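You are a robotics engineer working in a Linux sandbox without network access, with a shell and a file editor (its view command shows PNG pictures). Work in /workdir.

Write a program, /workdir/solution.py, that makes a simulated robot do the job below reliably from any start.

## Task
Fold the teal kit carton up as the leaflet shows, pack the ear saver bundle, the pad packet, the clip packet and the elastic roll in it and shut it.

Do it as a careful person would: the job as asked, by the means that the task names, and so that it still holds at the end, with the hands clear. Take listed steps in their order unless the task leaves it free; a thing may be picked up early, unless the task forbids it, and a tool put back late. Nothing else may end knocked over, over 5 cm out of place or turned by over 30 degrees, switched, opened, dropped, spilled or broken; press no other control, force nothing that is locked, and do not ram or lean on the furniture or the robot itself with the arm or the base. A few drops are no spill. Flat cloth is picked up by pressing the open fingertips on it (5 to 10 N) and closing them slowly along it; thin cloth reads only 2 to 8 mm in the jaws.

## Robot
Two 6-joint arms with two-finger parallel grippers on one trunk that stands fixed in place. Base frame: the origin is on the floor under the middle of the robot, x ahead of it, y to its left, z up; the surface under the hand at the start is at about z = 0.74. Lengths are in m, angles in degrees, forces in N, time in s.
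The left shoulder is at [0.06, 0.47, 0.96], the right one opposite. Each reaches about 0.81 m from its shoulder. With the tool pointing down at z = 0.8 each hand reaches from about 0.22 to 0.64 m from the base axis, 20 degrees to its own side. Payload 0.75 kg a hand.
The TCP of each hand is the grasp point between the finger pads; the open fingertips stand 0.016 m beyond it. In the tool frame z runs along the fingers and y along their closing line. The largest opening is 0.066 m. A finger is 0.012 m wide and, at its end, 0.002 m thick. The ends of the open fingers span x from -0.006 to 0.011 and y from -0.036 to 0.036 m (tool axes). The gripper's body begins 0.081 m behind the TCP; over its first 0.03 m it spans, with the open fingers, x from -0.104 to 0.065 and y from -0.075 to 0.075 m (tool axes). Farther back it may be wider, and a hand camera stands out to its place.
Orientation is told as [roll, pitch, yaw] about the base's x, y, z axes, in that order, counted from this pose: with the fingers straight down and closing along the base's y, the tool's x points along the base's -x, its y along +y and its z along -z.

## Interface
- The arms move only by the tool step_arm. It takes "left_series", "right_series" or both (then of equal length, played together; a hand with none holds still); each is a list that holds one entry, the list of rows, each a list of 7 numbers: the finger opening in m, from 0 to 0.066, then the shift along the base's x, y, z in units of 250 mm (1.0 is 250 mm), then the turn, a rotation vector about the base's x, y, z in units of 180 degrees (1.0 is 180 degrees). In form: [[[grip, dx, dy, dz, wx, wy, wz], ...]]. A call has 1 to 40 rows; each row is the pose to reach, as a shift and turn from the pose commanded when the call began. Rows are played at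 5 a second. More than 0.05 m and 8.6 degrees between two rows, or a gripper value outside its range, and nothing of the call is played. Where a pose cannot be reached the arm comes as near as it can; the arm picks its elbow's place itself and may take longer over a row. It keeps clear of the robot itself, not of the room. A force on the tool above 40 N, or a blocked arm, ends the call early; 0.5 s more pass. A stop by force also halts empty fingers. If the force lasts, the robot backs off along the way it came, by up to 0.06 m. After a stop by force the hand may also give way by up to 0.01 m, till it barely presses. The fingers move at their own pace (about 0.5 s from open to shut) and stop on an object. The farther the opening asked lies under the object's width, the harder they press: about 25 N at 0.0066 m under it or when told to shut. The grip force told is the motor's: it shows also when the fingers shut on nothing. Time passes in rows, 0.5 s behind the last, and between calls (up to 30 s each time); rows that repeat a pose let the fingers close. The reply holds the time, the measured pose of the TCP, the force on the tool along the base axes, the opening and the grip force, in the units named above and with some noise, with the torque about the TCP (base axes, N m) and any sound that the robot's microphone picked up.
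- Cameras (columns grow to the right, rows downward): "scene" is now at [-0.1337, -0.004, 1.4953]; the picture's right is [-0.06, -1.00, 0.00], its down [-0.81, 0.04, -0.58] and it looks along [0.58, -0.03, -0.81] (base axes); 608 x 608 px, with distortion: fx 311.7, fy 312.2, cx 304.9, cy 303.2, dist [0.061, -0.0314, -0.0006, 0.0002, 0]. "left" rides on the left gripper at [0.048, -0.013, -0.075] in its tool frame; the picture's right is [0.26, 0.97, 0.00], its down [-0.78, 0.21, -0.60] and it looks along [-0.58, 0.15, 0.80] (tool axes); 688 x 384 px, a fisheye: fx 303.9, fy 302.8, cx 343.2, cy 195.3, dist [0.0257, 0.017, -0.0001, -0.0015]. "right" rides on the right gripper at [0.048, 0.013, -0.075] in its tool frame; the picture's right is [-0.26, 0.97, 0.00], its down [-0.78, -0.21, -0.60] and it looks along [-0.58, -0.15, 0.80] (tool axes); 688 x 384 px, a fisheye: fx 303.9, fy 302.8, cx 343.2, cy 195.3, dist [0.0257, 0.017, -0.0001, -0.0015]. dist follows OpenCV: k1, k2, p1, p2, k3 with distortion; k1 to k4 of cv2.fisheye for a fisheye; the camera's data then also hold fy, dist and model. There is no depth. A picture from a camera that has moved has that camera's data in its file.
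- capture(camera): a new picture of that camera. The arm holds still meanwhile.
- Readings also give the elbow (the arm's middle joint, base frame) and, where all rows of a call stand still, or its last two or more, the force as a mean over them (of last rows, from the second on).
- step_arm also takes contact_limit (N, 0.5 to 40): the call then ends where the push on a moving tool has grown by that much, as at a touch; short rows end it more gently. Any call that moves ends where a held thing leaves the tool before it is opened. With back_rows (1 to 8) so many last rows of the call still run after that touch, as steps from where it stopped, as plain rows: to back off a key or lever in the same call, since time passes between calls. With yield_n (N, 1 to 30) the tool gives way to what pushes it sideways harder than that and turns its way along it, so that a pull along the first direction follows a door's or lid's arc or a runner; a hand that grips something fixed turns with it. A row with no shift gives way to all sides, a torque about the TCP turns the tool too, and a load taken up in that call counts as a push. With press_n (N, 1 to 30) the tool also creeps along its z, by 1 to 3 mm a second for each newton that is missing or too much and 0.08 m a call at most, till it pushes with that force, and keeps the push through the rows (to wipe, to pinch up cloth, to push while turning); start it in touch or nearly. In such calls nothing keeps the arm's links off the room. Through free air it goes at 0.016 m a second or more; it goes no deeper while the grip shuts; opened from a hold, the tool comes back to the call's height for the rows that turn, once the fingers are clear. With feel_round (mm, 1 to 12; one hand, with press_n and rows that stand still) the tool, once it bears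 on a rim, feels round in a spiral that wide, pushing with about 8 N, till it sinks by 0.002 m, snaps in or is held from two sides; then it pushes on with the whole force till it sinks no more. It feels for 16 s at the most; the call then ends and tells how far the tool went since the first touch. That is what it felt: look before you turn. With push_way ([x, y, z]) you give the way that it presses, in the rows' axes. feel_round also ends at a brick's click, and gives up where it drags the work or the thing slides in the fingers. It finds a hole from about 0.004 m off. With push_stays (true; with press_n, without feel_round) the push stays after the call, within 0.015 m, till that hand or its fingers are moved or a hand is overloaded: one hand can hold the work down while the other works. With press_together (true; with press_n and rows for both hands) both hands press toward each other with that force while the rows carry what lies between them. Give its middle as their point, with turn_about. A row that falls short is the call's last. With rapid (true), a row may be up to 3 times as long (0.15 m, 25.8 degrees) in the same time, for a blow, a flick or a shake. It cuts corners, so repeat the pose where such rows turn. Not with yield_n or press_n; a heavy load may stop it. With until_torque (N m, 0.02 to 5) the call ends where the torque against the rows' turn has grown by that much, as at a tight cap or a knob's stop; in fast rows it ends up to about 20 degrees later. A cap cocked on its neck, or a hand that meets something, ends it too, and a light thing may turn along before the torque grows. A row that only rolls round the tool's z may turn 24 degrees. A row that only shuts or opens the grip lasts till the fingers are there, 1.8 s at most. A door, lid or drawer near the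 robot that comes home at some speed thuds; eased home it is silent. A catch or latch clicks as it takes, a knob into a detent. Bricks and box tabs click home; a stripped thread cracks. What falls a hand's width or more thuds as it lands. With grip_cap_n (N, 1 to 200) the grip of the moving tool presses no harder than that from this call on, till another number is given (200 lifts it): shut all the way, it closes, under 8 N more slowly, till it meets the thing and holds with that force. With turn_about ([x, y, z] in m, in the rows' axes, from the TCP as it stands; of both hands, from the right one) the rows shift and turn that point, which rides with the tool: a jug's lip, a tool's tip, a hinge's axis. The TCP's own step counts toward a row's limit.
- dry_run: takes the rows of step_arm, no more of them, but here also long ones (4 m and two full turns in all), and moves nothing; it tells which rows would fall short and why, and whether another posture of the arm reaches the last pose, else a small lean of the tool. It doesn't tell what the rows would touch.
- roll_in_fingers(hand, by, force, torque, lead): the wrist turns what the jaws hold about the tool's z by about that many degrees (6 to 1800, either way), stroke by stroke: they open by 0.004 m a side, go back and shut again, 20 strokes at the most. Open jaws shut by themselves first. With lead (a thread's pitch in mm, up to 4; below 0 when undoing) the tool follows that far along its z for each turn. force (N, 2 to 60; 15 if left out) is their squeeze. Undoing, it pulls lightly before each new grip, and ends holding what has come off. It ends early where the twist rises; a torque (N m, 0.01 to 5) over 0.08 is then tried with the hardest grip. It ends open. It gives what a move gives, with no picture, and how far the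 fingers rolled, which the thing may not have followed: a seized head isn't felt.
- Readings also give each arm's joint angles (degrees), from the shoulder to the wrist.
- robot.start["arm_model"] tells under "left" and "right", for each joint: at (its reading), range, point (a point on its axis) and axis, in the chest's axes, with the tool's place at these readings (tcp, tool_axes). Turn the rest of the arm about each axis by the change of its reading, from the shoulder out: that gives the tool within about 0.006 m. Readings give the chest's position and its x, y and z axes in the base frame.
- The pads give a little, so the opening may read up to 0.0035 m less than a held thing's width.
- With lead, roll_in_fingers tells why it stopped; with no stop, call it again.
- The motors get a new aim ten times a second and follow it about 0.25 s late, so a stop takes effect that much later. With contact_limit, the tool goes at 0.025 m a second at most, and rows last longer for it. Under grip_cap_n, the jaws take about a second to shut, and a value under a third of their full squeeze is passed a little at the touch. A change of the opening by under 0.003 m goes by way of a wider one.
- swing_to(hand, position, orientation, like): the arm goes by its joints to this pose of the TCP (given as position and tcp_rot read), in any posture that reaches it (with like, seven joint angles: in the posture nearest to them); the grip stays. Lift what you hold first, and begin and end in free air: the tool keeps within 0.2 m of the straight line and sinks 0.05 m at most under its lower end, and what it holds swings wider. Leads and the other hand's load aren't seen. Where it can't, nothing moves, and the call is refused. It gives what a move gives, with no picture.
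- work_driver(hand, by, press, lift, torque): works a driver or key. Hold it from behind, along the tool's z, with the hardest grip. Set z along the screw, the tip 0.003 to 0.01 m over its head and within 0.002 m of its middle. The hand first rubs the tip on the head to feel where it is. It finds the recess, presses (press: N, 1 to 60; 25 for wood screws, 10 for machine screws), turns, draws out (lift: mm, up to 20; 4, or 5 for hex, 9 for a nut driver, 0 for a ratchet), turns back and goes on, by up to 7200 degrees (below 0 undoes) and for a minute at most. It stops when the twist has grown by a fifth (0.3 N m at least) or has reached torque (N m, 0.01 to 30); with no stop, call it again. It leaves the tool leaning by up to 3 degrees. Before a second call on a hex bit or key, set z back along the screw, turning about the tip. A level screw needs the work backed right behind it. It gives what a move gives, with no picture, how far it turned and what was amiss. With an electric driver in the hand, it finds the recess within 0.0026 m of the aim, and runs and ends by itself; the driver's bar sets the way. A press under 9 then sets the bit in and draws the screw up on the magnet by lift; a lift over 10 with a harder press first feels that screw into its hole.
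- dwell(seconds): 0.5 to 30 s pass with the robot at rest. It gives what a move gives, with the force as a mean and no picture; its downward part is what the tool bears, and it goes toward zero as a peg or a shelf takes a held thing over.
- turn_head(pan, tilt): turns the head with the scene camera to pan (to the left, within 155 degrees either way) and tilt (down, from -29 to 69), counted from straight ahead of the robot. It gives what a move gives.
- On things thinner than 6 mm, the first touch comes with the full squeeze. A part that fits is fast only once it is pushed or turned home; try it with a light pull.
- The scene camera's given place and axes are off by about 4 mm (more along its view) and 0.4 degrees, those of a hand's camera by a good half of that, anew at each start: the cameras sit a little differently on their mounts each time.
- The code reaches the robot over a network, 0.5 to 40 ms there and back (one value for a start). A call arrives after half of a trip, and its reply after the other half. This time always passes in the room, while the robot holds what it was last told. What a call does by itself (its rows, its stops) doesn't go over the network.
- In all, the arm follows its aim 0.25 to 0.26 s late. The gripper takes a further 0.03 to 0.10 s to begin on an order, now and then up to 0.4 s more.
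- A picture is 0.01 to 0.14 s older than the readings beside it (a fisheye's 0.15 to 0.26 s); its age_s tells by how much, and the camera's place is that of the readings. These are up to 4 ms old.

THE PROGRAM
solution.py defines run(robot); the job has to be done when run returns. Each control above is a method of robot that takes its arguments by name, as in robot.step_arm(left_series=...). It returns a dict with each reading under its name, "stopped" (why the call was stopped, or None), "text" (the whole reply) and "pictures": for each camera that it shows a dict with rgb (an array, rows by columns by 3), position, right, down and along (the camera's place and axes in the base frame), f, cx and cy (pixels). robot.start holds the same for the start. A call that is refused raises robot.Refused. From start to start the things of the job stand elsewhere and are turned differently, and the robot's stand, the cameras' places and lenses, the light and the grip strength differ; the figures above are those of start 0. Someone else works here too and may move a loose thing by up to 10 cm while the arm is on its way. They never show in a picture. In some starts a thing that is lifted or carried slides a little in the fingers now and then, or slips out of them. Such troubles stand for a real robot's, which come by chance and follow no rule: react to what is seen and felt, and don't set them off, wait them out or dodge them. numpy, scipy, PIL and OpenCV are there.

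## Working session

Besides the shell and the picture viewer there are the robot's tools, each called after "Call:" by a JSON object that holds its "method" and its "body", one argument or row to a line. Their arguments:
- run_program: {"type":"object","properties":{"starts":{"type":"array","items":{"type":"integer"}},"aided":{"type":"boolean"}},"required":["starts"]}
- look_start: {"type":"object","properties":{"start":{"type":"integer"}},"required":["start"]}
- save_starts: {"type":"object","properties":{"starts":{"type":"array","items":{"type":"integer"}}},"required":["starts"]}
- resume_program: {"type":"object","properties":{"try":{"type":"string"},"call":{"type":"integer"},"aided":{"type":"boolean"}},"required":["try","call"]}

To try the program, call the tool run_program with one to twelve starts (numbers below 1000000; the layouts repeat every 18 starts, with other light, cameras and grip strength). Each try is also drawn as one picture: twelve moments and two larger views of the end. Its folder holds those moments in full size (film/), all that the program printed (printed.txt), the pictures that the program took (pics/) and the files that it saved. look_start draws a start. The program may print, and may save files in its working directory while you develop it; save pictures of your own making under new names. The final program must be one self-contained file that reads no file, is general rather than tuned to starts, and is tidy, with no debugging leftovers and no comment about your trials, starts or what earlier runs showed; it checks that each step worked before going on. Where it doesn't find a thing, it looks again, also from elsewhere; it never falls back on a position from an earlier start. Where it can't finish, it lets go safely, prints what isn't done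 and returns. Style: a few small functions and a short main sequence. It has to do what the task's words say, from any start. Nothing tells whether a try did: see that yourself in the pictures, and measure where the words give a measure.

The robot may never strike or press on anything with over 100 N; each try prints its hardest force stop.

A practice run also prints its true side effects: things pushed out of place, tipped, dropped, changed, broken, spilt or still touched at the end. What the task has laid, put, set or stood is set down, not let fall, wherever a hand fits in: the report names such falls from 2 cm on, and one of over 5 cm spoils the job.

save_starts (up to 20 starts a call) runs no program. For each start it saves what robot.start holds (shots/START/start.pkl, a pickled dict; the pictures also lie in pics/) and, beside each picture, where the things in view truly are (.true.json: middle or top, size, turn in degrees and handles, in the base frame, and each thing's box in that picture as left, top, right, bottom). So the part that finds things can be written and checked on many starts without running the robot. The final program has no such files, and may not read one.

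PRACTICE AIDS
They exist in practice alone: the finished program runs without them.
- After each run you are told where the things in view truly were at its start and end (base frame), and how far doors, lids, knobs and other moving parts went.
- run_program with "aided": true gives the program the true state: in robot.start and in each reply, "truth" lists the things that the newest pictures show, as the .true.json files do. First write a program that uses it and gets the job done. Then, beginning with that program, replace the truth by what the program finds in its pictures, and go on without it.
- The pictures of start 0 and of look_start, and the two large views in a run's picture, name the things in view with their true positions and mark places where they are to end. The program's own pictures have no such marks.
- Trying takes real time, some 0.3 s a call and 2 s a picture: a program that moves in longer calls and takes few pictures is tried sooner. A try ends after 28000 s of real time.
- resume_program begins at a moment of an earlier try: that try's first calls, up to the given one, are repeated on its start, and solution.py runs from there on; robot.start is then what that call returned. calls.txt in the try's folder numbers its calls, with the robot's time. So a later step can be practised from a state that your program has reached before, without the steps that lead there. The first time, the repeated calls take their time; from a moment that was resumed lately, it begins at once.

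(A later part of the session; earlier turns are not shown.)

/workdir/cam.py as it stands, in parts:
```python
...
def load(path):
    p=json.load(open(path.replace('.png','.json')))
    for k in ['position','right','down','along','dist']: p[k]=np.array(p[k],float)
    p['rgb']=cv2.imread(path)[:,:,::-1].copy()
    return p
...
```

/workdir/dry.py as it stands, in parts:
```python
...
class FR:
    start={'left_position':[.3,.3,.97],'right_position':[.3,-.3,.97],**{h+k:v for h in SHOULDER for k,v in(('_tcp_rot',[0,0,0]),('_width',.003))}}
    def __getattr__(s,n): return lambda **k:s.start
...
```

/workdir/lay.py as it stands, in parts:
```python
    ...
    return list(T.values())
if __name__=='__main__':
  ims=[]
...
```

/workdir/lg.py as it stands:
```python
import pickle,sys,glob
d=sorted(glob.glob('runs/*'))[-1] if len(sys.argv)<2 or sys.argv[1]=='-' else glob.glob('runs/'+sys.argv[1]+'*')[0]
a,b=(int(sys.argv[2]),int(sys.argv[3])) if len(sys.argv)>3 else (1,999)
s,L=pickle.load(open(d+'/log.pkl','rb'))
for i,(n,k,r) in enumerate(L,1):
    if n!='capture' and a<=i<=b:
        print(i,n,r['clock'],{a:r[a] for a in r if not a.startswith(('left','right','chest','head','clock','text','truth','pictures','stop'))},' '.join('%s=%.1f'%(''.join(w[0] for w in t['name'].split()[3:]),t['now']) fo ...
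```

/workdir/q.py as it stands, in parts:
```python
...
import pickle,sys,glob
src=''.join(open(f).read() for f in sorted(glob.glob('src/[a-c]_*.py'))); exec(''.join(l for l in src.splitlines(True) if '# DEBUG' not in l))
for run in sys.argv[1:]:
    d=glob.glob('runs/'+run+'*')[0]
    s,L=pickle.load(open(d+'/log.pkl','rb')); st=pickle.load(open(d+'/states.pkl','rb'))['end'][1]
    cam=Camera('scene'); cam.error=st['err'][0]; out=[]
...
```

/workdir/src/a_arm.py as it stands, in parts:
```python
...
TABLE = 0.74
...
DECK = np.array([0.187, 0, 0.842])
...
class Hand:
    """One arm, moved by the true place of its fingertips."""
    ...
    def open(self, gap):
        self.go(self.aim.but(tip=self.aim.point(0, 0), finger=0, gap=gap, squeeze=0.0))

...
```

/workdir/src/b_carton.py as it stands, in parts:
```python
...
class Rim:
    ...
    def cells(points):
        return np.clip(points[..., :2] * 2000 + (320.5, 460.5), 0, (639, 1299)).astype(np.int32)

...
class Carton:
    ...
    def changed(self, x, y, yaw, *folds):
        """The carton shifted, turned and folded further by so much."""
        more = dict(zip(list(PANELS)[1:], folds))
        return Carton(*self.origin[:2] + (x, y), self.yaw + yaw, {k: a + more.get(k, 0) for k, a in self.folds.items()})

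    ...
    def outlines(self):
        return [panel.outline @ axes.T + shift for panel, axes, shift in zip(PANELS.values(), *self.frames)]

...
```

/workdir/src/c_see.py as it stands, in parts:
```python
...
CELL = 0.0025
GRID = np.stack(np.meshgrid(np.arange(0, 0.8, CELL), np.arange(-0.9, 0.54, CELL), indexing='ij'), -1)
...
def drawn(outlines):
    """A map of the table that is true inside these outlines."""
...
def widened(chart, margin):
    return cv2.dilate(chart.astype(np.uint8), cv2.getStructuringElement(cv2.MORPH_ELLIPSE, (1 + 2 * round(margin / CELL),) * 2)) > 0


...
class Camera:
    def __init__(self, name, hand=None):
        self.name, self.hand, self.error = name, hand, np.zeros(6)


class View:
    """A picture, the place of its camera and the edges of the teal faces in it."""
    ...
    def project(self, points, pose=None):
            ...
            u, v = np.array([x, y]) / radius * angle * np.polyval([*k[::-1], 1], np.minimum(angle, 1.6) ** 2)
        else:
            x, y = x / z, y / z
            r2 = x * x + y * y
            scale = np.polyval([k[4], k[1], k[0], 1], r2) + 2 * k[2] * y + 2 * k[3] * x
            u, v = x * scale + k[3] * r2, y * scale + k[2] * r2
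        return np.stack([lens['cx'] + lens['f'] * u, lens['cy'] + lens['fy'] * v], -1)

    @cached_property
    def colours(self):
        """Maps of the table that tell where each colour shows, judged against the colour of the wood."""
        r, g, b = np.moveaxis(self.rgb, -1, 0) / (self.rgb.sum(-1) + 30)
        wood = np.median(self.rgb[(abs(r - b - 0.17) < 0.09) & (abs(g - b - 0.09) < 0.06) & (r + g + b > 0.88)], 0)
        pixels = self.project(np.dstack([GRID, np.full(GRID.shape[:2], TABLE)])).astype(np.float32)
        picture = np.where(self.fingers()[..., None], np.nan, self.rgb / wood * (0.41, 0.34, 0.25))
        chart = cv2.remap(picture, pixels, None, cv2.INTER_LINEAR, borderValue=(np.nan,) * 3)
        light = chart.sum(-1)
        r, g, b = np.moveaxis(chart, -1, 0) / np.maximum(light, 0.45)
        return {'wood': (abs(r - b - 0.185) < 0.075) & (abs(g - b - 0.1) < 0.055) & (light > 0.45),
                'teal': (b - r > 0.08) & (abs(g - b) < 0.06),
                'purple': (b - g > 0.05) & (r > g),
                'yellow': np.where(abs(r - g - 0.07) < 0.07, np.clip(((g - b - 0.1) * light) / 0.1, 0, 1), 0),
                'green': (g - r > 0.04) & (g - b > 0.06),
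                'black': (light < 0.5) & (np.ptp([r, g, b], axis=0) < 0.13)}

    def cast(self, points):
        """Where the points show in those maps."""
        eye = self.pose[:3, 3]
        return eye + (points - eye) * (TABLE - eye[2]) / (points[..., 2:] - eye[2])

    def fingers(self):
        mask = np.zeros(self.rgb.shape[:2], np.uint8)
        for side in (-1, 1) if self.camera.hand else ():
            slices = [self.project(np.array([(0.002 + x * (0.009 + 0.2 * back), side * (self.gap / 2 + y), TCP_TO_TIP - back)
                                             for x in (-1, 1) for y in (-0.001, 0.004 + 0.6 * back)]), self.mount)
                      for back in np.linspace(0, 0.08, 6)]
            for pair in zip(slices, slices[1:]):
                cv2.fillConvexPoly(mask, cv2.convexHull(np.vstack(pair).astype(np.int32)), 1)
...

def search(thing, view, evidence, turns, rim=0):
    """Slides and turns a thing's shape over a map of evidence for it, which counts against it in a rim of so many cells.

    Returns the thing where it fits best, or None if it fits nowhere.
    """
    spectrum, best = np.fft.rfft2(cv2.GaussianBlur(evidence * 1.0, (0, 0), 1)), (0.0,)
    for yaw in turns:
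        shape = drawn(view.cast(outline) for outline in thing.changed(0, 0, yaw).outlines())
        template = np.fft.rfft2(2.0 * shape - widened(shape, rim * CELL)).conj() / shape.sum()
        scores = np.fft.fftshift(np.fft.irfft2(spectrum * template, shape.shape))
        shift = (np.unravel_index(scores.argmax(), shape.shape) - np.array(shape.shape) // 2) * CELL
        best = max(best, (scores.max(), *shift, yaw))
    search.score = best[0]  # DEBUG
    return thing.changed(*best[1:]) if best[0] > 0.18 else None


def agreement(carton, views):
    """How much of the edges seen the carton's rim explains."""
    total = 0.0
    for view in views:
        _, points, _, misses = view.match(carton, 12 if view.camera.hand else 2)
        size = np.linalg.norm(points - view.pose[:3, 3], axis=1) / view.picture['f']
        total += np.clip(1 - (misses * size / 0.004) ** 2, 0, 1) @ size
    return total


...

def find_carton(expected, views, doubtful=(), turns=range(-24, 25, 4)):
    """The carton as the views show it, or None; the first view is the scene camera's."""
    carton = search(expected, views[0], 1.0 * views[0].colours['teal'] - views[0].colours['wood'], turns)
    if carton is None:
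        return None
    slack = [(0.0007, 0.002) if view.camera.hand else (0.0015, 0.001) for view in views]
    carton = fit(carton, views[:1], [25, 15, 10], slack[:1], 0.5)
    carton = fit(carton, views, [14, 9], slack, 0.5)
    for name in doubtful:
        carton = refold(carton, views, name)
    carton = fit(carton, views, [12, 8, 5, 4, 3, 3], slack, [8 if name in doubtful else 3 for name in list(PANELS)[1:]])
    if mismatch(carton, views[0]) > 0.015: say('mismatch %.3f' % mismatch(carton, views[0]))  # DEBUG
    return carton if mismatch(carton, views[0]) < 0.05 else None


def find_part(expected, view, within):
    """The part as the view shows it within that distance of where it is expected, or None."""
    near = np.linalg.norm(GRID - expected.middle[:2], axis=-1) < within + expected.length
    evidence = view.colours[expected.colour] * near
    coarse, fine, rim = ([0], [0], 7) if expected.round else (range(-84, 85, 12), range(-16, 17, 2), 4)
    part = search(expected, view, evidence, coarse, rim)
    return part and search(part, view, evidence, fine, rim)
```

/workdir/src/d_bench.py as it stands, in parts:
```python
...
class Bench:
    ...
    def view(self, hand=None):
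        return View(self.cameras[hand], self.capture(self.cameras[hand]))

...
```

```bash
cd /workdir; for d in $(ls -d runs/*|tail -2); do echo "### $d"; cat $d/out.txt | cut -c1-150; done
```

```text
### runs/098_start109
cal [0.7 2.2 1.9 1.3 2.8 2.2 0.8 4.1 4.2 1.9 1.7 2.5 3.2] [-0.4  0.  -0.1 -0.7 -0.7 -1. ] [-1.2 -0.4  0.7  3.   0.3  4.2]
== mark 1 call 33 t 49.3 C325,-341,741/161/0
   ear  492,68/18 s0.56 err -1,1/-1 z10
   pad  462,-50/46 s0.52 err 0,-1/1 z11
   clip 295,62/90 s0.43 err 2,-1/5 z11
   elas 335,-65/0 s0.53 err -2,0/0 z10
== mark 2 call 39 t 51.0 
move pad packet right yaw 46 roll 0 lean 10 to 0.365 0.070 90
   pad  462,-50/46 s0.50 err 0,-1/1 z11
45 at part r e-1,-2,0 F0 g65.9/0 
47 carried r e2,3,10 F2 g46.4/16 
   pad  365,70/90 s0.49 err -1,2/0 z11
move elastic roll right yaw 60 roll 0 lean 20 to 0.305 0.125 90
   elas 335,-68/60 s0.77 err -2,-3/0 z10
536 at part r e1,0,1 F0 g65.9/0 
537 carried r e0,0,2 F-1 g0.0/0 
   elas 270,-10/60 s0.46 err 2,-7/0 z10
move ear saver bundle left yaw 18 roll 19 lean 0 to 0.480 0.180 -90
   ear  495,65/18 s0.51 err 2,-2/-1 z10
546 at part l e1,1,1 F0 g44.1/0 
548 carried l e-1,0,-3 F-2 g25.8/15 
   ear  482,177/-92 s0.46 err 2,-12/-2 z10
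move elastic roll left yaw 290 roll 0 lean 0 to 0.280 0.160 -90
   elas 267,-3/290 s0.76 err -1,0/0 z10
557 at part l e0,1,1 F0 g65.7/0 
559 carried l e0,1,-2 F-2 g48.5/16 
   elas 280,157/-90 s0.76 err 0,-3/0 z10
move pad packet left yaw 270 roll 0 lean 0 to 0.365 0.190 -90
   pad  368,65/268 s0.44 err 2,-3/-2 z11
568 at part l e0,0,1 F-1 g65.9/0 
570 carried l e0,1,-2 F-4 g46.5/16 
   pad  365,192/-88 s0.47 err 0,-2/1 z11
move clip packet left yaw 270 roll 0 lean 0 to 0.310 0.250 -90
   clip 292,62/264 s0.54 err -1,-1/-1 z11
579 at part l e0,0,2 F-1 g60.0/0 
581 carried l e0,0,0 F-2 g38.8/16 
   clip 310,250/-90 s0.52 err 0,-1/0 z11
== mark 3 call 587 t 174.8 
590 see 321,-342/161.0 err -4,-1/0.0
592 hold r e-1,-1,0 F6 g0.0/1 
593 slid r e-2,0,-1 F7 g0.0/1 C396,-147,741/162/0
597 see 394,-149/161.2 err -2,-2/-0.8
600 see 394,-148/161.2 err -2,-1/-0.8
602 hold l e0,3,0 F17 g0.0/0 
605 see 394,-149/161.1 err -3,-1/-0.9
607 hold r e-2,-1,-1 F7 g0.0/9 
608 slid r e0,0,-1 F7 g0.0/9 C423,-148,741/174/0
612 see 421,-150/173.3 err -2,-2/-0.7
615 see 421,-150/173.3 err -2,-2/-0.7
617 hold r e-2,-2,-1 F6 g0.0/3 
618 slid r e-2,0,-1 F8 g0.0/3 C429,-147,741/176/0
622 see 426,-149/176.1 err -2,-1/-0.9
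625 see 426,-149/176.1 err -2,-1/-0.9
628 edge -0.3 r e2,-1,0 F-2 g48.1/1 
630 grip r e-3,-2,-1 F5 g46.4/28 C427,-148,742/176/0
631 bent r e-1,0,0 F-1 g46.4/28 lbe=-2 ls=17 
633 free r e0,-1,0 F-2 g48.1/0 lbe=1 
636 see 425,-150/176.3 err -3,-2/-0.7
639 edge -0.7 r e-2,-1,0 F1 g48.5/1 
641 grip r e1,-1,-1 F1 g46.4/27 
642 bent r e1,0,0 F-2 g46.4/27 rs=18 
644 free r e0,-1,0 F-1 g47.9/0 
649 see 424,-150/176.3 err -3,-2/-0.7 rs=17(18)
652 nip r e0,-2,0 F14 g55.1/9 
653 top r e-1,-1,-1 F15 g46.4/12 rs=67 
655 nip r e2,-3,0 F9 g42.2/7 rs=32 C422,-148,741/177/0
656 top r e2,-2,1 F16 g39.3/13 rs=82 
658 nip r e2,-3,0 F8 g36.7/6 rs=42 C418,-148,741/177/0
STOP 20 stopped in row 8 (right hand): the force on the tool passed its limit at 40 N (t
662 face r e-4,-1,1 F14 g1.9/33 rs=133 C411,-147,741/177/0
664 carried r e3,2,3 F1 g1.7/33 rs=89 C384,-156,741/178/0
668 over r e-4,0,4 F18 g19.9/8 rbe=-33 rs=149 rfe=-32 C383,-154,741/178/0
670 rest r e0,-1,0 F-2 g59.9/0 rbe=-14 rs=87 rfe=-14 C387,-155,741/178/0
673 see 385,-159/178.2 err -2,-4/0.2 rs=86(87) rbe=1(-14) rfe=-6(-14)
676 see 385,-155/178.0 err -2,0/0.0 ls=16(18) rbe=1(-14)
679 nip r e-3,-1,0 F12 g56.6/8 
680 top r e-2,-3,-2 F14 g46.4/12 ls=66 C381,-156,741/178/0
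682 nip r e-5,-1,0 F15 g42.8/7 ls=32 C383,-156,741/178/0
683 top r e-2,-1,1 F14 g39.7/11 ls=82 
685 nip r e-6,0,0 F13 g37.6/6 ls=43 
686 top r e-4,-1,-4 F11 g23.6/2 ls=107 C386,-157,741/178/0
688 nip r e-6,0,0 F13 g18.1/4 ls=68 
689 face r e1,-3,0 F7 g2.1/33 ls=130 C389,-158,741/178/0
691 carried r e1,-1,2 F1 g1.7/33 ls=90 C390,-125,741/180/0
695 over r e6,-2,5 F13 g19.6/6 lbe=-19 ls=144 lfe=-18 C387,-124,741/181/0
697 rest r e0,0,-1 F-1 g59.7/0 lbe=-5 ls=84 lfe=-5 C382,-125,742/181/0
700 see 376,-126/180.6 err -6,-1/-0.4 ls=86(84) rbe=1(-14)
== mark 4 call 701 t 408.2 
704 hold l e-1,1,-1 F15 g0.0/26 
706 see 380,-127/180.5 err -2,-2/-0.5 rbe=2(-14)
708 ear over r e0,-1,0 F0 g6.3/6 lbe=172 ls=86 
709 ear rest r e0,-1,-2 F-3 g62.3/0 lbe=91 ls=84 
711 see 380,-127/180.6 err -2,-2/-0.4 rbe=1(-14) lbe=92(91)
713 ear over r e0,-1,-1 F0 g6.3/7 rbe=172 rs=90 
714 ear rest r e2,0,-1 F-5 g61.6/0 rbe=92 rs=85 
716 see 379,-126/180.5 err -2,-2/-0.5 rbe=91(92)
720 hold r e0,-2,-1 F15 g0.0/10 
722 see 379,-124/180.7 err -2,-0/-0.3
724 ear over l e0,0,2 F0 g16.9/1 lfe=154 
725 ear rest l e0,0,-1 F-4 g62.3/0 lfe=82 
727 see 379,-124/180.5 err -2,0/-0.5 lfe=83(82)
729 ear over l e1,0,1 F0 g19.6/1 rfe=150 
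730 ear rest l e-1,0,-1 F-3 g61.6/0 rfe=80 
732 see 378,-123/180.8 err -3,1/-0.2 rfe=82(80)
== mark 5 call 734 t 493.1 C380,-125,741/181/0
738 see 378,-124/180.7 err -2,1/-0.3
742 under l e4,4,-1 F0 g0.0/26 rs=81 C378,-127,761/180/9
747 see 377,-130/180.6 err -2,0/-0.4
749 hold r e-2,-2,-1 F20 g0.0/0 fw=6 rs=88 iw=2 wt=3 C379,-131,741/181/0
STOP 7 stopped in row 1 (left hand): the held thing left the tool; the commanded pose i
755 rolled l e-1,-4,7 F2 g20.3/18 ls=90 lfe=90 fw=89 rs=90 iw=64 wt=96 rfe=90 
756 pinch l e-1,-5,11 F1 g11.2/30 iw=108 wt=70 
== mark 6 call 759 t 547.9 iw=109 C381,-25,742/180/0
761 see 378,-26/179.4 err -3,-1/-0.6 wt=80(70) iw=100(109) rfe=80(90)
767 squared r e0,0,0 F0 g39.9/0 C378,-24,741/180/0
772 squared r e0,1,-1 F-1 g39.9/0 rs=91 C380,-24,741/180/0
   SOUND 774 click, click
774 shear l e-1,-2,-1 F6 g11.4/33 fw=90 iw=101 wt=80 C378,-22,742/180/0
775 back l e-2,3,-1 F9 g8.2/33 
== mark 7 call 776 t 578.6 
778 tipped l e-2,1,-3 F-3 g8.2/33 l=-2 C376,-23,770/179/11
784 see 379,-24/179.5 err 1,-1/-0.5 lf=3(14) rfe=80(90)
786 seated l e-2,2,-2 F23 g0.0/26 l=2 iw=91 wt=88 lf=14 C378,-22,743/180/1
789 hold l e-1,3,-1 F18 g0.0/26 C378,-22,741/180/0
790 caught r e2,-2,5 F2 g65.7/0 l=71 lf=16 
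791 lid held r e2,-1,8 F5 g26.4/0 l=68 
mismatch 0.128
mismatch 0.046
798 see 378,22/183.5 err 3,-1/3.5 rs=90(91) ls=94(91) rlw=45(0) llw=-2(0) fw=83(90) wt=80(88) iw=100(91) bw=40(14) l=7(40) lf=31(2) rbe=92(92) rfe=53(
802 tipped l e-1,1,-3 F-3 g8.4/33 bw=14 l=27 iw=93 lf=6 C381,24,765/184/10
mismatch 0.061
mismatch 0.073
FAILED the carton is not to be seen
### runs/098_start111
cal [0.5 1.1 0.7 1.3 1.4 2.1 1.2 3.  3.  2.1 2.6 3.3 1.9] [ 0.8  0.1  0.1 -1.1  1.1  2.1] [ 0.8  0.2 -0.1 -1.   0.  -0.6]
== mark 1 call 33 t 48.9 C389,-296,741/169/0
   ear  232,30/-78 s0.40 err -2,2/2 z10
   pad  488,32/-10 s0.39 err 14,5/-14 z11
   clip 318,255/-88 s0.48 err -1,2/-2 z11
   elas 188,332/0 s0.28 err -182,312/0 z10
== mark 2 call 39 t 50.5 
move pad packet left yaw -10 roll 10 lean 20 to 0.480 0.160 -90
   pad  488,28/-84 s0.39 err 14,-1/-88 z11
move pad packet left yaw -84 roll -14 lean 0 to 0.480 0.160 -90
   pad  472,32/-4 s0.44 err -2,5/-8 z11
move ear saver bundle left yaw -78 roll 19 lean 10 to 0.280 0.165 30
   ear  232,23/-80 s0.49 err -2,-5/0 z10
53 at part l e-1,0,0 F0 g44.0/0 
55 carried l e0,0,0 F-2 g24.0/16 
   ear  280,165/30 s0.38 err 3,4/0 z10
move pad packet right yaw -4 roll -14 lean 20 to 0.320 0.100 105
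   pad  472,30/4 s0.42 err -2,2/0 z11
65 at part r e1,2,2 F-1 g66.0/0 
67 carried r e1,1,3 F0 g48.2/17 
   pad  322,112/107 s0.39 err -7,12/6 z11
move pad packet left yaw 287 roll 10 lean 30 to 0.380 0.190 -90
   pad  325,97/281 s0.46 err -4,-3/0 z11
move pad packet left yaw 461 roll 0 lean 0 to 0.380 0.190 -90
   pad  325,102/461 s0.45 err -4,2/0 z11
104 at part l e0,1,0 F0 g66.0/0 
STOP 29 row 6 (row 6: joint 6 at its end (1 is at the shoulder); short by 0.003 m and 7.
STOP 25 row 1 (row 1: joint 6 at its end (1 is at the shoulder); short by 0.003 m and 3.
STOP 25 row 1 (row 1: joint 6 at its end (1 is at the shoulder); short by 0.005 m and 3.
STOP 25 row 1 (row 1: joint 6 at its end (1 is at the shoulder); short by 0.006 m and 3.
STOP 25 row 1 (row 1: joint 6 at its end (1 is at the shoulder); short by 0.006 m and 3.
FAILED the left arm is blocked
```

View /workdir/runs/098_start109/film.png

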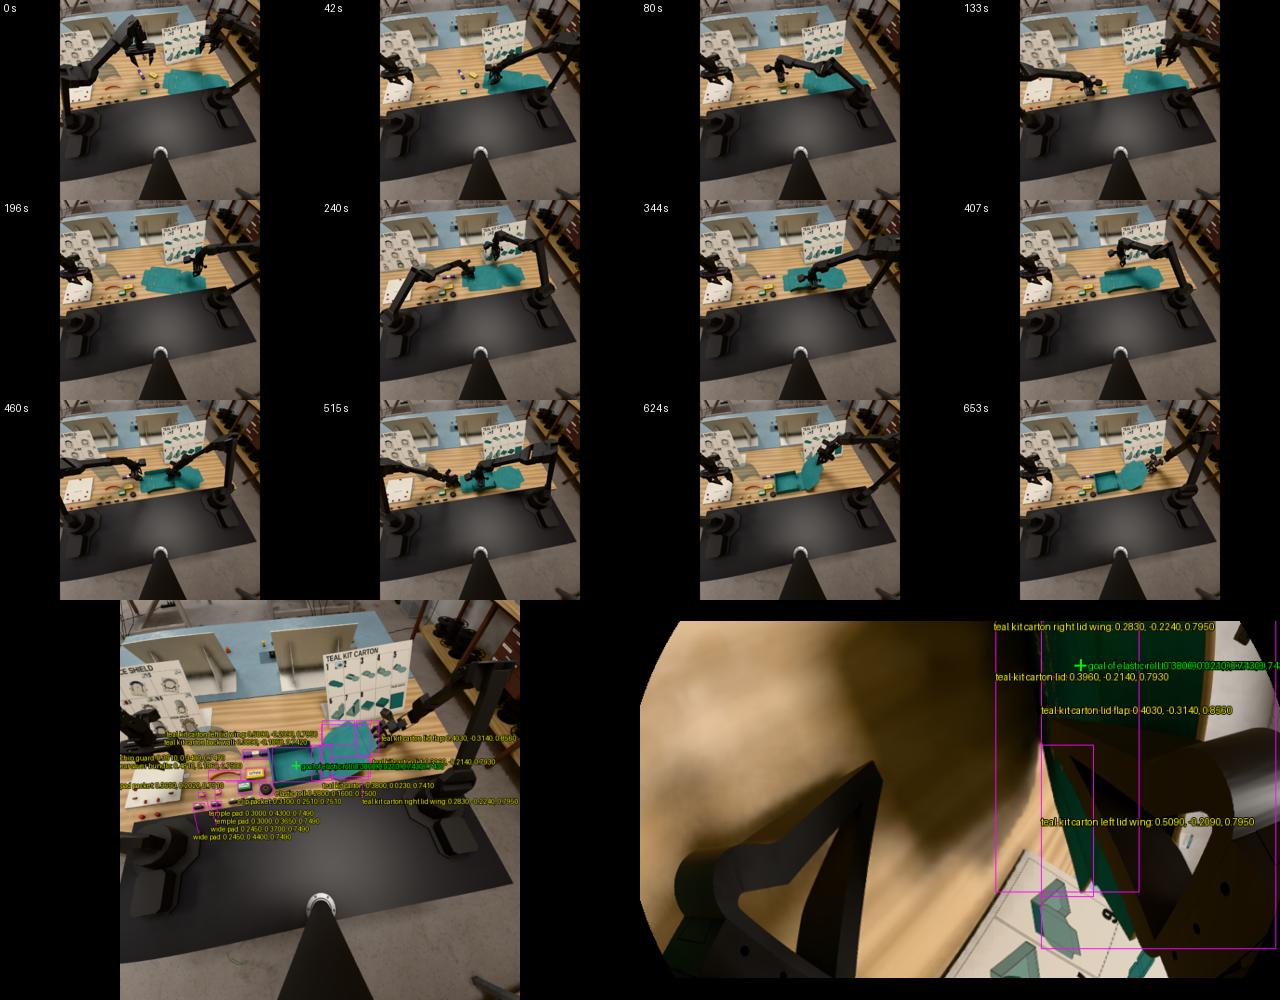

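```bash
cd /workdir; ls -ld --time-style=full-iso runs/098*/out.txt runs/098*/film.png; ls --time-style=full-iso -l runs/098_start109/pics | sed -n '2p;$p'; ls --time-style=full-iso -l runs/098_start111/pics | sed -n '2p;$p'; python3 lg.py 098_start109 774 802 | cut -c1-260; ls runs/098_start109/pics | wc -l; tail -30 runs/098_start109/calls.txt | cut -c1-150
```

```text
-rw-r--r-- 1 agent agent 1131529 1970-01-01 00:00:00.000000000 +0000 runs/098_start109/film.png
-rw-r--r-- 1 agent agent    6261 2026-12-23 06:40:59.279692035 +0000 runs/098_start109/out.txt
-rw-r--r-- 1 agent agent 1117241 1970-01-01 00:00:00.000000000 +0000 runs/098_start111/film.png
-rw-r--r-- 1 agent agent    1715 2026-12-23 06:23:14.235993726 +0000 runs/098_start111/out.txt
-rw-r--r-- 1 agent agent    272 1970-01-01 00:00:00.000000000 +0000 000_left.json
-rw-r--r-- 1 agent agent 349585 1970-01-01 00:00:00.000000000 +0000 850_left.png
-rw-r--r-- 1 agent agent    270 1970-01-01 00:00:00.000000000 +0000 000_left.json
-rw-r--r-- 1 agent agent 293740 1970-01-01 00:00:00.000000000 +0000 120_left.png
774 step_arm 575.6 {'heard': 'click, click'} bw=0.4 fw=90.5 iw=100.6 lbe=91.0 lfe=90.0 ls=91.1 rbe=91.9 rfe=90.0 rs=91.4 wt=79.8
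775 step_arm 577.6 {} bw=-0.1 fw=89.7 iw=100.6 lbe=91.0 lfe=89.6 ls=91.1 rbe=91.9 rfe=89.6 rs=91.4 wt=79.8
776 dwell 578.6 {} bw=-0.1 fw=89.7 iw=100.6 lbe=91.0 lfe=89.6 ls=91.1 rbe=91.9 rfe=89.6 rs=91.4 wt=79.8
777 step_arm 583.8 {} fw=89.8 iw=100.6 lfe=89.6 ls=91.1 l=0.1 lf=0.1 rfe=89.6 rs=91.4 wt=79.8
778 step_arm 586.3 {} fw=89.7 iw=100.7 lfe=89.6 ls=91.1 l=-1.5 lf=0.1 rfe=89.6 rs=91.4 wt=79.7
779 step_arm 588.6 {} fw=89.7 iw=100.2 lfe=89.6 llw=0.2 ls=91.1 l=-2.7 lf=13.5 rfe=89.6 rs=91.4 wt=80.2
780 step_arm 590.1 {} fw=89.6 iw=99.1 lfe=89.6 llw=0.2 ls=91.1 l=1.8 lf=13.5 rfe=89.6 rs=91.4 wt=81.4
781 step_arm 591.5 {} fw=89.5 iw=98.2 lfe=89.6 llw=0.2 ls=91.1 l=2.2 lf=13.5 rfe=89.6 rs=91.4 wt=80.9
782 step_arm 593.0 {} fw=89.5 iw=98.2 lfe=89.6 llw=0.2 ls=91.1 l=2.2 lf=13.5 rfe=89.6 rs=91.4 wt=80.9
785 step_arm 597.4 {} fw=89.5 iw=98.2 lfe=89.6 llw=0.2 ls=91.1 l=2.2 lf=13.5 rfe=89.6 rs=91.4 wt=80.9
786 step_arm 599.6 {} fw=89.5 iw=91.4 lfe=89.6 llw=0.2 ls=91.1 l=2.5 lf=13.6 rfe=89.6 rs=91.4 wt=87.8
787 step_arm 602.1 {} fw=89.5 iw=91.4 lfe=89.6 llw=0.2 ls=91.1 l=2.2 lf=13.6 rfe=89.6 rs=91.4 wt=87.8
788 step_arm 606.5 {} fw=89.5 iw=91.4 lbe=91.0 lfe=89.6 ls=91.1 l=2.2 lf=13.6 rfe=89.6 rs=91.4 wt=87.8
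789 step_arm 608.8 {} fw=89.5 iw=91.4 lbe=91.0 lfe=89.6 ls=91.1 l=3.1 lf=13.8 rfe=89.6 rs=91.4 wt=87.8
790 step_arm 612.6 {} fw=89.5 iw=91.4 lbe=91.0 lfe=89.6 ls=91.1 l=70.9 lf=16.0 rfe=89.6 rs=91.4 wt=87.8
791 step_arm 615.4 {} fw=89.5 iw=91.4 lbe=91.0 lfe=89.6 ls=91.1 l=67.5 lf=16.0 rfe=89.6 rs=91.4 wt=87.8
792 step_arm 618.3 {} bw=13.9 fw=89.5 iw=91.4 lbe=90.7 ls=91.1 l=40.4 lf=1.7 rbe=91.6 rs=91.4 wt=87.8
795 step_arm 620.4 {} bw=13.9 lbe=90.7 llw=0.2 ls=91.1 l=40.4 lf=1.8 rbe=91.6 rlw=0.2 rs=91.4 wt=87.8
796 step_arm 623.5 {} bw=13.9 lbe=90.7 llw=0.2 l=40.2 lf=2.0 rlw=0.2
799 step_arm 629.4 {} fw=89.5 iw=91.5 lfe=89.6 llw=0.2 ls=91.1 l=40.1 lf=2.1 rfe=89.6 rs=91.4 wt=87.8
800 step_arm 631.1 {} fw=90.2 iw=92.7 lfe=89.7 llw=0.2 ls=91.0 l=39.3 lf=2.7 rfe=89.7 rs=91.1 wt=87.8
801 step_arm 634.2 {} fw=89.6 iw=93.1 lfe=89.6 ls=91.0 l=27.0 lf=6.3 rfe=89.6 rs=91.1 wt=87.5
802 step_arm 636.4 {} fw=89.6 iw=93.3 lfe=89.6 ls=91.0 lf=6.3 rbe=91.5 rfe=89.6 rs=91.1 wt=87.2
176
785 597.4 s step_arm
786 599.6 s step_arm
787 602.1 s step_arm
788 606.5 s step_arm
789 608.8 s step_arm
790 612.6 s step_arm
791 615.4 s step_arm
792 618.3 s step_arm
793 618.3 s capture
794 618.4 s capture
795 620.4 s step_arm
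796 623.5 s step_arm
797 623.6 s capture
798 623.6 s capture
799 629.4 s step_arm
800 631.1 s step_arm
801 634.2 s step_arm
802 636.4 s step_arm
803 638.7 s step_arm
804 640.4 s step_arm
805 641.8 s step_arm
806 643.3 s step_arm
807 643.3 s capture
808 643.4 s capture
809 645.5 s step_arm
810 648.1 s step_arm
811 648.1 s capture
812 648.1 s capture
813 651.6 s step_arm
814 653.0 s step_arm
```

```bash
cd /workdir; ls runs/098_start109/pics | grep png | tail -22 | tr '\n' ' '; python3 - <<'EOF'
import pickle,numpy as np,cv2
s,L=pickle.load(open('runs/098_start109/log.pkl','rb'))
print([(i,list(r.get('pictures',{}))) for i,(n,k,r) in enumerate(L,1) if 776<i<800])
I=[cv2.resize(L[i-1][2]['pictures']['scene']['rgb'][80:380,200:560,::-1],None,fx=1.7,fy=1.7,interpolation=cv2.INTER_CUBIC) for i in (783,793)]
cv2.imwrite('pics/a.png',((np.hstack(I)/255.)**.7*255).astype('uint8'))
EOF
```

```text
757_scene.png 758_left.png 762_scene.png 763_left.png 767_scene.png 768_left.png 773_scene.png 774_right.png 782_scene.png 783_right.png 797_scene.png 798_right.png 821_scene.png 822_left.png 831_scene.png 832_left.png 835_scene.png 836_left.png 845_scene.png 846_left.png 849_scene.png 850_left.png [(777, []), (778, []), (779, []), (780, []), (781, []), (782, []), (783, ['scene']), (784, ['left']), (785, []), (786, []), (787, []), (788, []), (789, []), (790, []), (791, []), (792, []), (793, ['scene']), (794, ['left']), (795, []), (796, []), (797, ['scene']), (798, ['left']), (799, [])]
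```

View /workdir/pics/a.png

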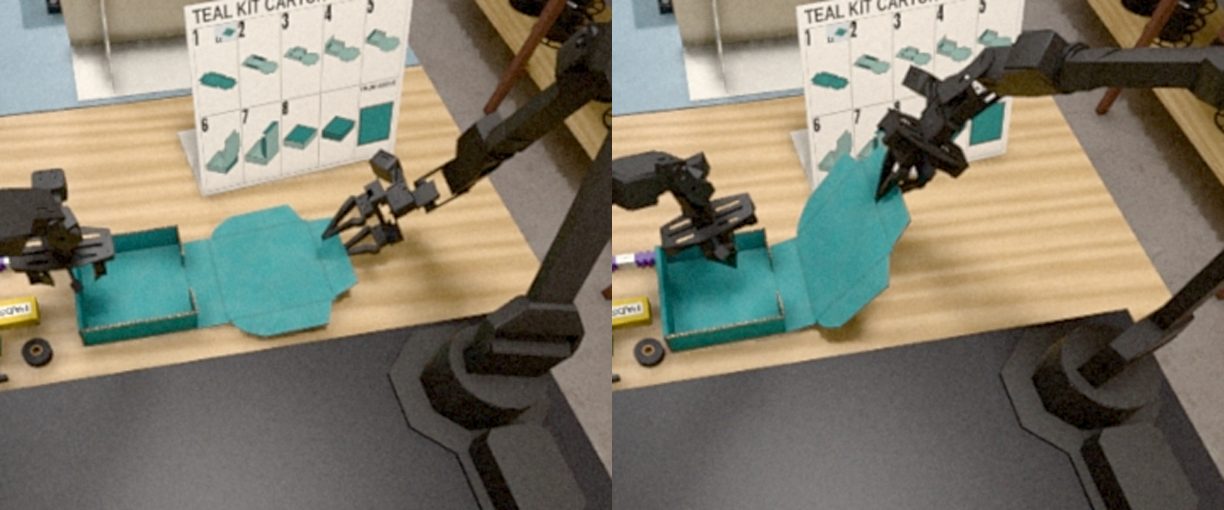

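```bash
cd /workdir; cat > cv.py <<'EOF'
"""cv.py run call... : picture and colour maps of those captures"""
import pickle,sys,glob
src=''.join(open(f).read() for f in sorted(glob.glob('src/[a-c]_*.py'))); exec(src); say=print
def load(run):
    d=glob.glob('runs/'+run+'*')[0]
    s,L=pickle.load(open(d+'/log.pkl','rb')); st=pickle.load(open(d+'/states.pkl','rb'))['end'][1]
    V={}; last=s; T={}
    for i,(n,k,r) in enumerate(L,1):
        T.update({t['name']:t for t in r.get('truth',[])})
        if 'left_position' in r: last=r
        if n=='capture':
            c=k['camera']; j=['scene','left','right'].index(c); h=None
            if j: h=Hand.__new__(Hand); h.side=c; h.offsets=st['off'][j-1]; h.reply=last
            cam=Camera(c,h); cam.error=st['err'][j]; V[i]=View(cam,r['pictures'][c]); V[i].T=dict(T); V[i].belief=r.get('belief')
    return V
COL={'wood':(90,140,180),'teal':(160,160,0),'purple':(200,0,160),'green':(0,200,0),'black':(255,255,255),'yellow':(0,255,255)}
def chart(v):
    im=np.zeros(GRID.shape[:2]+(3,))
    for k,c in COL.items(): w=np.nan_to_num(v.colours[k]*1.0)[...,None]; im=im*(1-w)+w*c
    return im.astype('uint8')[40:280,300:][::-1,::-1]
if __name__=='__main__':
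    V=load(sys.argv[1]); R=[]
    for i in map(int,sys.argv[2:]):
        while i not in V: i+=1
        v=V[i]; a=v.rgb[:,:,::-1].astype('uint8'); a=a[::-1,::-1] if v.camera.hand else a[130:400,30:514]
        R.append(np.hstack([cv2.resize(a,(688,384)),cv2.resize(chart(v),(442,384),interpolation=0)]))
    cv2.imwrite('pics/a.png',np.vstack(R))
EOF
python3 cv.py 098_start111 34 41 45; python3 - <<'EOF'
import pickle,re,collections
for r in ('109','111'):
    s,L=pickle.load(open(f'/workdir/runs/098_start{r}/log.pkl','rb'))
    C=collections.Counter((list(k)[0],re.sub(r'[\d.]+ (m|degrees)','',x['text'])[:260]) for n,k,x in L if n=='dry_run')
    for k,v in C.most_common(5): print(v,k)
EOF
```

```text
221 ('left_series', 'left hand would fall short: row 1, 2 (row 1: the arm would meet the other arm; short by  and ; another posture of the arm reaches the last pose)')
32 ('left_series', 'left hand would fall short: row 1, 2 (row 1: the arm would meet the other arm; short by  and ; no clear posture reaches the last pose from here)')
16 ('left_series', 'left hand would fall short: row 1, 2 (row 1: joint 6 at its end (1 is at the shoulder); short by  and ; another posture of the arm reaches the last pose)')
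8 ('right_series', 'every row is in reach')
8 ('left_series', 'every row is in reach')
10 ('left_series', 'every row is in reach')
5 ('left_series', 'left hand would fall short: row 1, 2 (row 1: the arm would meet the other arm; short by  and ; another posture of the arm reaches the last pose)')
3 ('left_series', 'left hand would fall short: row 1, 2 (row 1: the arm would meet the other arm; short by  and ; no clear posture reaches the last pose from here; it does with the tool turned by [4.0, -14.0, 3.0] degrees about the base axes)')
2 ('right_series', 'every row is in reach')
2 ('left_series', 'left hand would fall short: row 1, 2 (row 1: the arm would meet the other arm; short by  and ; no clear posture reaches the last pose from here; it does with the tool turned by [-4.0, 14.0, -3.0] degrees about the base axes)')
```

View /workdir/pics/a.png

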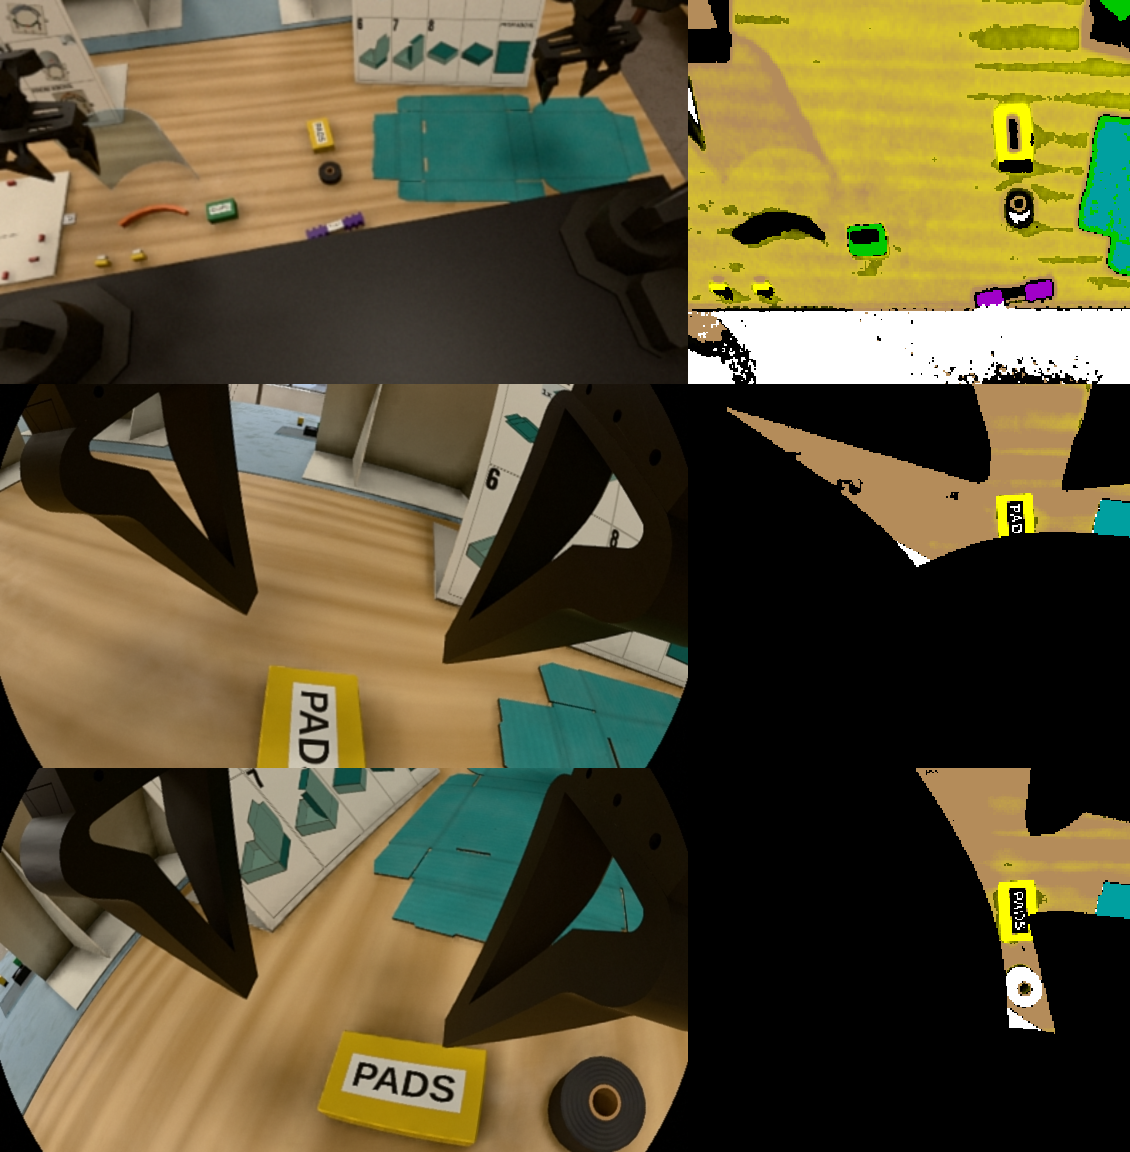

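```bash
cd /workdir; cat > t.py <<'EOF'
from cv import *
for run in ('098_start111','098_start109','095'):
    V=load(run)
    for cam in ('scene','left','right'):
        out=[]
        for i,v in V.items():
            if v.camera.name!=cam: continue
            px=v.project(np.dstack([GRID,np.full(GRID.shape[:2],TABLE)])).astype(np.float32)
            ch=cv2.remap(np.where(v.fingers()[...,None],np.nan,v.rgb),px,None,cv2.INTER_LINEAR,borderValue=(np.nan,)*3)
            a=ch[(abs(GRID-(0.41,-0.05))<(0.15,0.4)).all(-1)]; r,g,b=a.T/(a.sum(1)+30)
            m=(r-g>0.03)&(g-b>0.03)&(r+g+b>0.88)
            w=np.median(a[m],0); out.append('%d:%.0f,%.0f,%.0f'%(m.sum()//100,w.sum(),*(100*-np.diff(w)/w.sum())))
        print(run,cam,*out[::max(1,len(out)//14)])
EOF
python3 t.py
```

```text
098_start111 scene 211:411,10,12 212:406,10,12 211:406,10,12 211:406,10,12 211:406,10,12 211:406,10,12 211:406,10,12
098_start111 left 43:393,10,14 57:417,10,13 74:357,10,15 38:365,10,15 84:412,9,13 92:390,9,12 65:374,9,13 42:356,10,15 41:385,9,14 80:423,8,12 83:401,9,14 52:406,8,12
098_start111 right 3:398,11,15 25:446,9,12 98:501,9,11 5:382,9,13 148:483,8,10 85:473,9,11 56:425,10,12 78:424,9,12
098_start109 scene 254:517,8,10 254:509,8,10 254:509,8,10 254:509,8,10 155:502,8,10 134:463,8,10 125:460,8,10 131:460,8,10 137:493,8,10 154:496,8,10 110:462,8,10 115:465,8,10 141:437,8,10 126:470,8,10 122:468,8,11 166:417,9,11 115:432,9,11
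098_start109 left 53:419,8,12 89:433,8,11 109:454,8,11 45:444,8,11 89:426,8,11 116:415,8,10 57:430,8,10 119:430,8,11 100:482,8,11 107:450,8,11 105:429,8,11 144:450,8,11 94:431,8,10 148:444,8,11 24:480,7,10 47:456,8,11 24:441,8,11 45:390,8,11 7:392,8,12 28:413,7,11 33:347,8,11 28:390,8,11
098_start109 right 11:518,9,10 102:522,9,10 171:548,8,9 72:493,9,11 129:527,9,10 170:577,9,9 83:516,9,9 54:514,9,9 57:495,9,10 59:488,8,10 64:478,9,10 89:506,9,9 101:489,9,9 115:505,9,10 33:509,8,9
095 scene 153:437,7,12 174:440,7,11 180:439,7,12 141:453,7,11 168:451,7,11 174:439,7,12
095 left 61:483,7,13 49:502,7,10 49:496,7,10 99:463,8,12 38:500,8,12 39:503,8,12 32:410,7,11 31:422,7,13 31:446,7,13 21:451,8,11 13:426,7,17 13:462,7,17 78:499,8,12 13:466,8,15 13:456,8,15 73:477,7,12
095 right
```

```bash
cd /workdir; python3 - <<'EOF'
p='src/c_see.py'; s=open(p).read()
a=s.index('    @cached_property\n    def colours'); b=s.index('    def cast(')
s=s[:a]+'''    @cached_property
    def colours(self):
        """Maps of the table that tell where each colour shows, judged against the colour of the wood."""
        pixels = self.project(np.dstack([GRID, np.full(GRID.shape[:2], TABLE)])).astype(np.float32)
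        chart = cv2.remap(np.where(self.fingers()[..., None], np.nan, self.rgb), pixels, None, cv2.INTER_LINEAR,
                          borderValue=(np.nan,) * 3)
        chart[GRID[..., 0] < max(DECK[0], self.cast(DECK)[0]) + 0.003] = np.nan
        middle = chart[(abs(GRID - (0.41, -0.05)) < (0.15, 0.4)).all(-1)]
        warm = middle[(np.diff(middle).max(1) < -0.03 * middle.sum(1)) & (middle.sum(1) > 200)]
        if len(warm) > 2000:
            self.camera.wood = np.median(warm, 0)
        chart = chart / self.camera.wood * (0.41, 0.34, 0.25)
        light = chart.sum(-1)
        r, g, b = np.moveaxis(chart, -1, 0) / np.maximum(light, 0.45)
        return {'wood': (abs(r - b - 0.18) < 0.085) & (abs(g - b - 0.1) < 0.058) & (light > 0.45),
                'teal': (b - r > 0.08) & (abs(g - b) < 0.06),
                'purple': (b - g > 0.05) & (r > g),
                'yellow': np.where(abs(r - g - 0.07) < 0.08, np.clip(((g - b - 0.11) * light) / 0.08, 0, 1), 0),
                'green': (g - r > 0.04) & (g - b > 0.06),
                'black': (light < 0.5) & (np.ptp([r, g, b], axis=0) < 0.13)}

'''+s[b:]
s=s.replace('''        self.name, self.hand, self.error = name, hand, np.zeros(6)
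''','''        self.name, self.hand, self.error, self.wood = name, hand, np.zeros(6), (190, 153, 103)
''')
a=s.index('def search('); b=s.index('def agreement(')
s=s[:a]+'''def search(things, view, colour, rim=0):
    """Slides each thing's shape over the table to where it covers most of a colour and leaves least of it in a rim of cells.

    Returns the thing that fits best, moved there, or None if none fits anywhere.
    """
    ground = (view.colours['wood'] | view.colours['teal']) & (view.colours[colour] < 0.5)
    spectra = [np.fft.rfft2(cv2.GaussianBlur(chart * 1.0, (0, 0), 1)) for chart in (view.colours[colour], ground)]
    best = 0.0, 1, None
    for thing in things:
        shape = drawn(view.cast(outline) for outline in thing.outlines())
        templates = 2.0 * shape - widened(shape, rim * CELL), -0.7 * shape
        scores = np.fft.irfft2(sum(spectrum * np.fft.rfft2(t).conj() for spectrum, t in zip(spectra, templates)))
        if scores.max() > best[0]:
            shift = np.unravel_index(np.fft.fftshift(scores).argmax(), shape.shape) - np.array(shape.shape) // 2
            best = scores.max(), shape.sum(), thing.changed(*shift * CELL, 0)
    search.score = best[0] / best[1]  # DEBUG
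    return best[2] if best[0] > 0.18 * best[1] else None


'''+s[b:]
a=s.index('def find_carton('); b=s.index('    if carton is None')
s=s[:a]+'''def find_carton(guesses, views, doubtful=()):
    """The carton as the views show it, or None; the first view is the scene camera's."""
    carton = search(guesses, views[0], 'teal')
'''+s[b:]
a=s.index('def find_part(')
s=s[:a]+'''def find_part(part, view):
    """The part as the view shows it, or None."""
    for most, step in ((84, 12), (16, 2)):
        part = part and search([part] if part.round else turned(part, most, step), view, part.colour, 7 if part.round else 4)
    return part
'''
s=s.replace('def search(things','''def turned(thing, most, step=4):
    return [thing.changed(0, 0, yaw) for yaw in range(-most, most + 1, step)]


def search(things''')
open(p,'w').write(s)
EOF
cat pt.py
```

```text
import sys,time,pickle
G={'__name__':'dry'}; exec(compile(open('solution.py').read(),'solution.py','exec'),G); globals().update({k:v for k,v in G.items() if k!='__name__'})
from lay import things
class FR: pass
ims=[]; rng=np.random.default_rng(int(sys.argv[1]) if len(sys.argv)>1 else 0)
G['say']=lambda*a:0
for i in range(18):
    r=FR(); r.start=s=pickle.load(open(f'shots/{i}/start.pkl','rb')); b=Bench(r); T={t['name']:t for t in things(i)}
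    v=View(b.cameras[None],s['pictures']['scene']); t=T['teal kit carton']; b.carton=Carton(*t['centre'][:2],t['yaw']%360)
    c=find_carton(Carton(.4,-.2),[v],turns=range(-90,91,4)); v.pose[:3,3]+=b.carton.origin-c.origin; del v.colours
    arm=widened(ndimage.binary_opening(v.colours['black'],iterations=1),0.022)&(GRID[...,0]>0.36); v.colours['wood']|=arm
    b.view=lambda h=None:v
    def find(k): t=T[k.name]; b.parts[k.name]=k._replace(x=t['centre'][0],y=t['centre'][1],yaw=t['yaw'])
    b.find=find; b.stand_by=lambda*a:None
    survey_table(b); o=[]
    im=np.full((*GRID.shape[:2],3),255,'uint8'); im[b.clutter]=170; im[drawn(b.carton.outlines())]=(230,230,150)
    def dr(p,col,w): cv2.polylines(im,[np.int32((p.outlines()[0][:,:2]-GRID[0,0])[:,::-1]/CELL)],1,col,w)
    COL=dict(zip(b.parts,[(200,0,200),(0,200,230),(0,160,0),(0,0,0)]))
    for p in b.parts.values(): dr(p,COL[p.name],1)
    b.locate=lambda*a:0
    def mv(b,hand,part,roll,lean,placed,floor):
        o.append('%s:%s%d'%(part.name[:3],hand.side[0],lean)+('r' if roll else '')+('x' if part.width>part.length else '')+('*' if floor else '')); b.parts[part.name]=placed.changed(*rng.normal(0,1,3)*(.0015,.0015,2))
    G['move']=mv; t0=time.time()
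    lw=[easiest_fork(b,('side',k)) for k in (NEAR,FAR)]
    try:
        make_room(b)
        for p in b.parts.values(): im[drawn(p.outlines())]=COL[p.name]
        b.carton=Carton(.372,-.005); pack(b)
        for p in b.parts.values(): dr(p.changed(0,-.15,0),COL[p.name],2)
    except Failed as e: o.append(str(e))
    print(i,' '.join(o[:12]+o[12:][-1:]),'| %.1fs'%(time.time()-t0),[(round(f.leeway()),round(f.crease_point[1],2).item()) for f in lw])
    ims.append(im[60:280,230:510][::-1,::-1])
cv2.imwrite('pics/a.png',np.vstack([np.hstack(ims[i:i+6]) for i in range(0,18,6)]))
```

Call:
{"method": "save_starts", "body": {
  "starts": [198,199,200,201,202,203,204,205,206,207,208,209,210,211,212,213,214,215,216,217]
}}

```text
shots/198: start.pkl, pics/000_scene.true.json, pics/000_right.true.json, pics/000_left.true.json
shots/199: start.pkl, pics/000_scene.true.json, pics/000_right.true.json, pics/000_left.true.json
shots/200: start.pkl, pics/000_scene.true.json, pics/000_right.true.json, pics/000_left.true.json
shots/201: start.pkl, pics/000_scene.true.json, pics/000_right.true.json, pics/000_left.true.json
shots/202: start.pkl, pics/000_scene.true.json, pics/000_right.true.json, pics/000_left.true.json
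shots/203: start.pkl, pics/000_scene.true.json, pics/000_right.true.json, pics/000_left.true.json
shots/204: start.pkl, pics/000_scene.true.json, pics/000_right.true.json, pics/000_left.true.json
shots/205: start.pkl, pics/000_scene.true.json, pics/000_right.true.json, pics/000_left.true.json
shots/206: start.pkl, pics/000_scene.true.json, pics/000_right.true.json, pics/000_left.true.json
shots/207: start.pkl, pics/000_scene.true.json, pics/000_right.true.json, pics/000_left.true.json
shots/208: start.pkl, pics/000_scene.true.json, pics/000_right.true.json, pics/000_left.true.json
shots/209: start.pkl, pics/000_scene.true.json, pics/000_right.true.json, pics/000_left.true.json
shots/210: start.pkl, pics/000_scene.true.json, pics/000_right.true.json, pics/000_left.true.json
shots/211: start.pkl, pics/000_scene.true.json, pics/000_right.true.json, pics/000_left.true.json
shots/212: start.pkl, pics/000_scene.true.json, pics/000_right.true.json, pics/000_left.true.json
shots/213: start.pkl, pics/000_scene.true.json, pics/000_right.true.json, pics/000_left.true.json
shots/214: start.pkl, pics/000_scene.true.json, pics/000_right.true.json, pics/000_left.true.json
shots/215: start.pkl, pics/000_scene.true.json, pics/000_right.true.json, pics/000_left.true.json
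shots/216: start.pkl, pics/000_scene.true.json, pics/000_right.true.json, pics/000_left.true.json
shots/217: start.pkl, pics/000_scene.true.json, pics/000_right.true.json, pics/000_left.true.json
```

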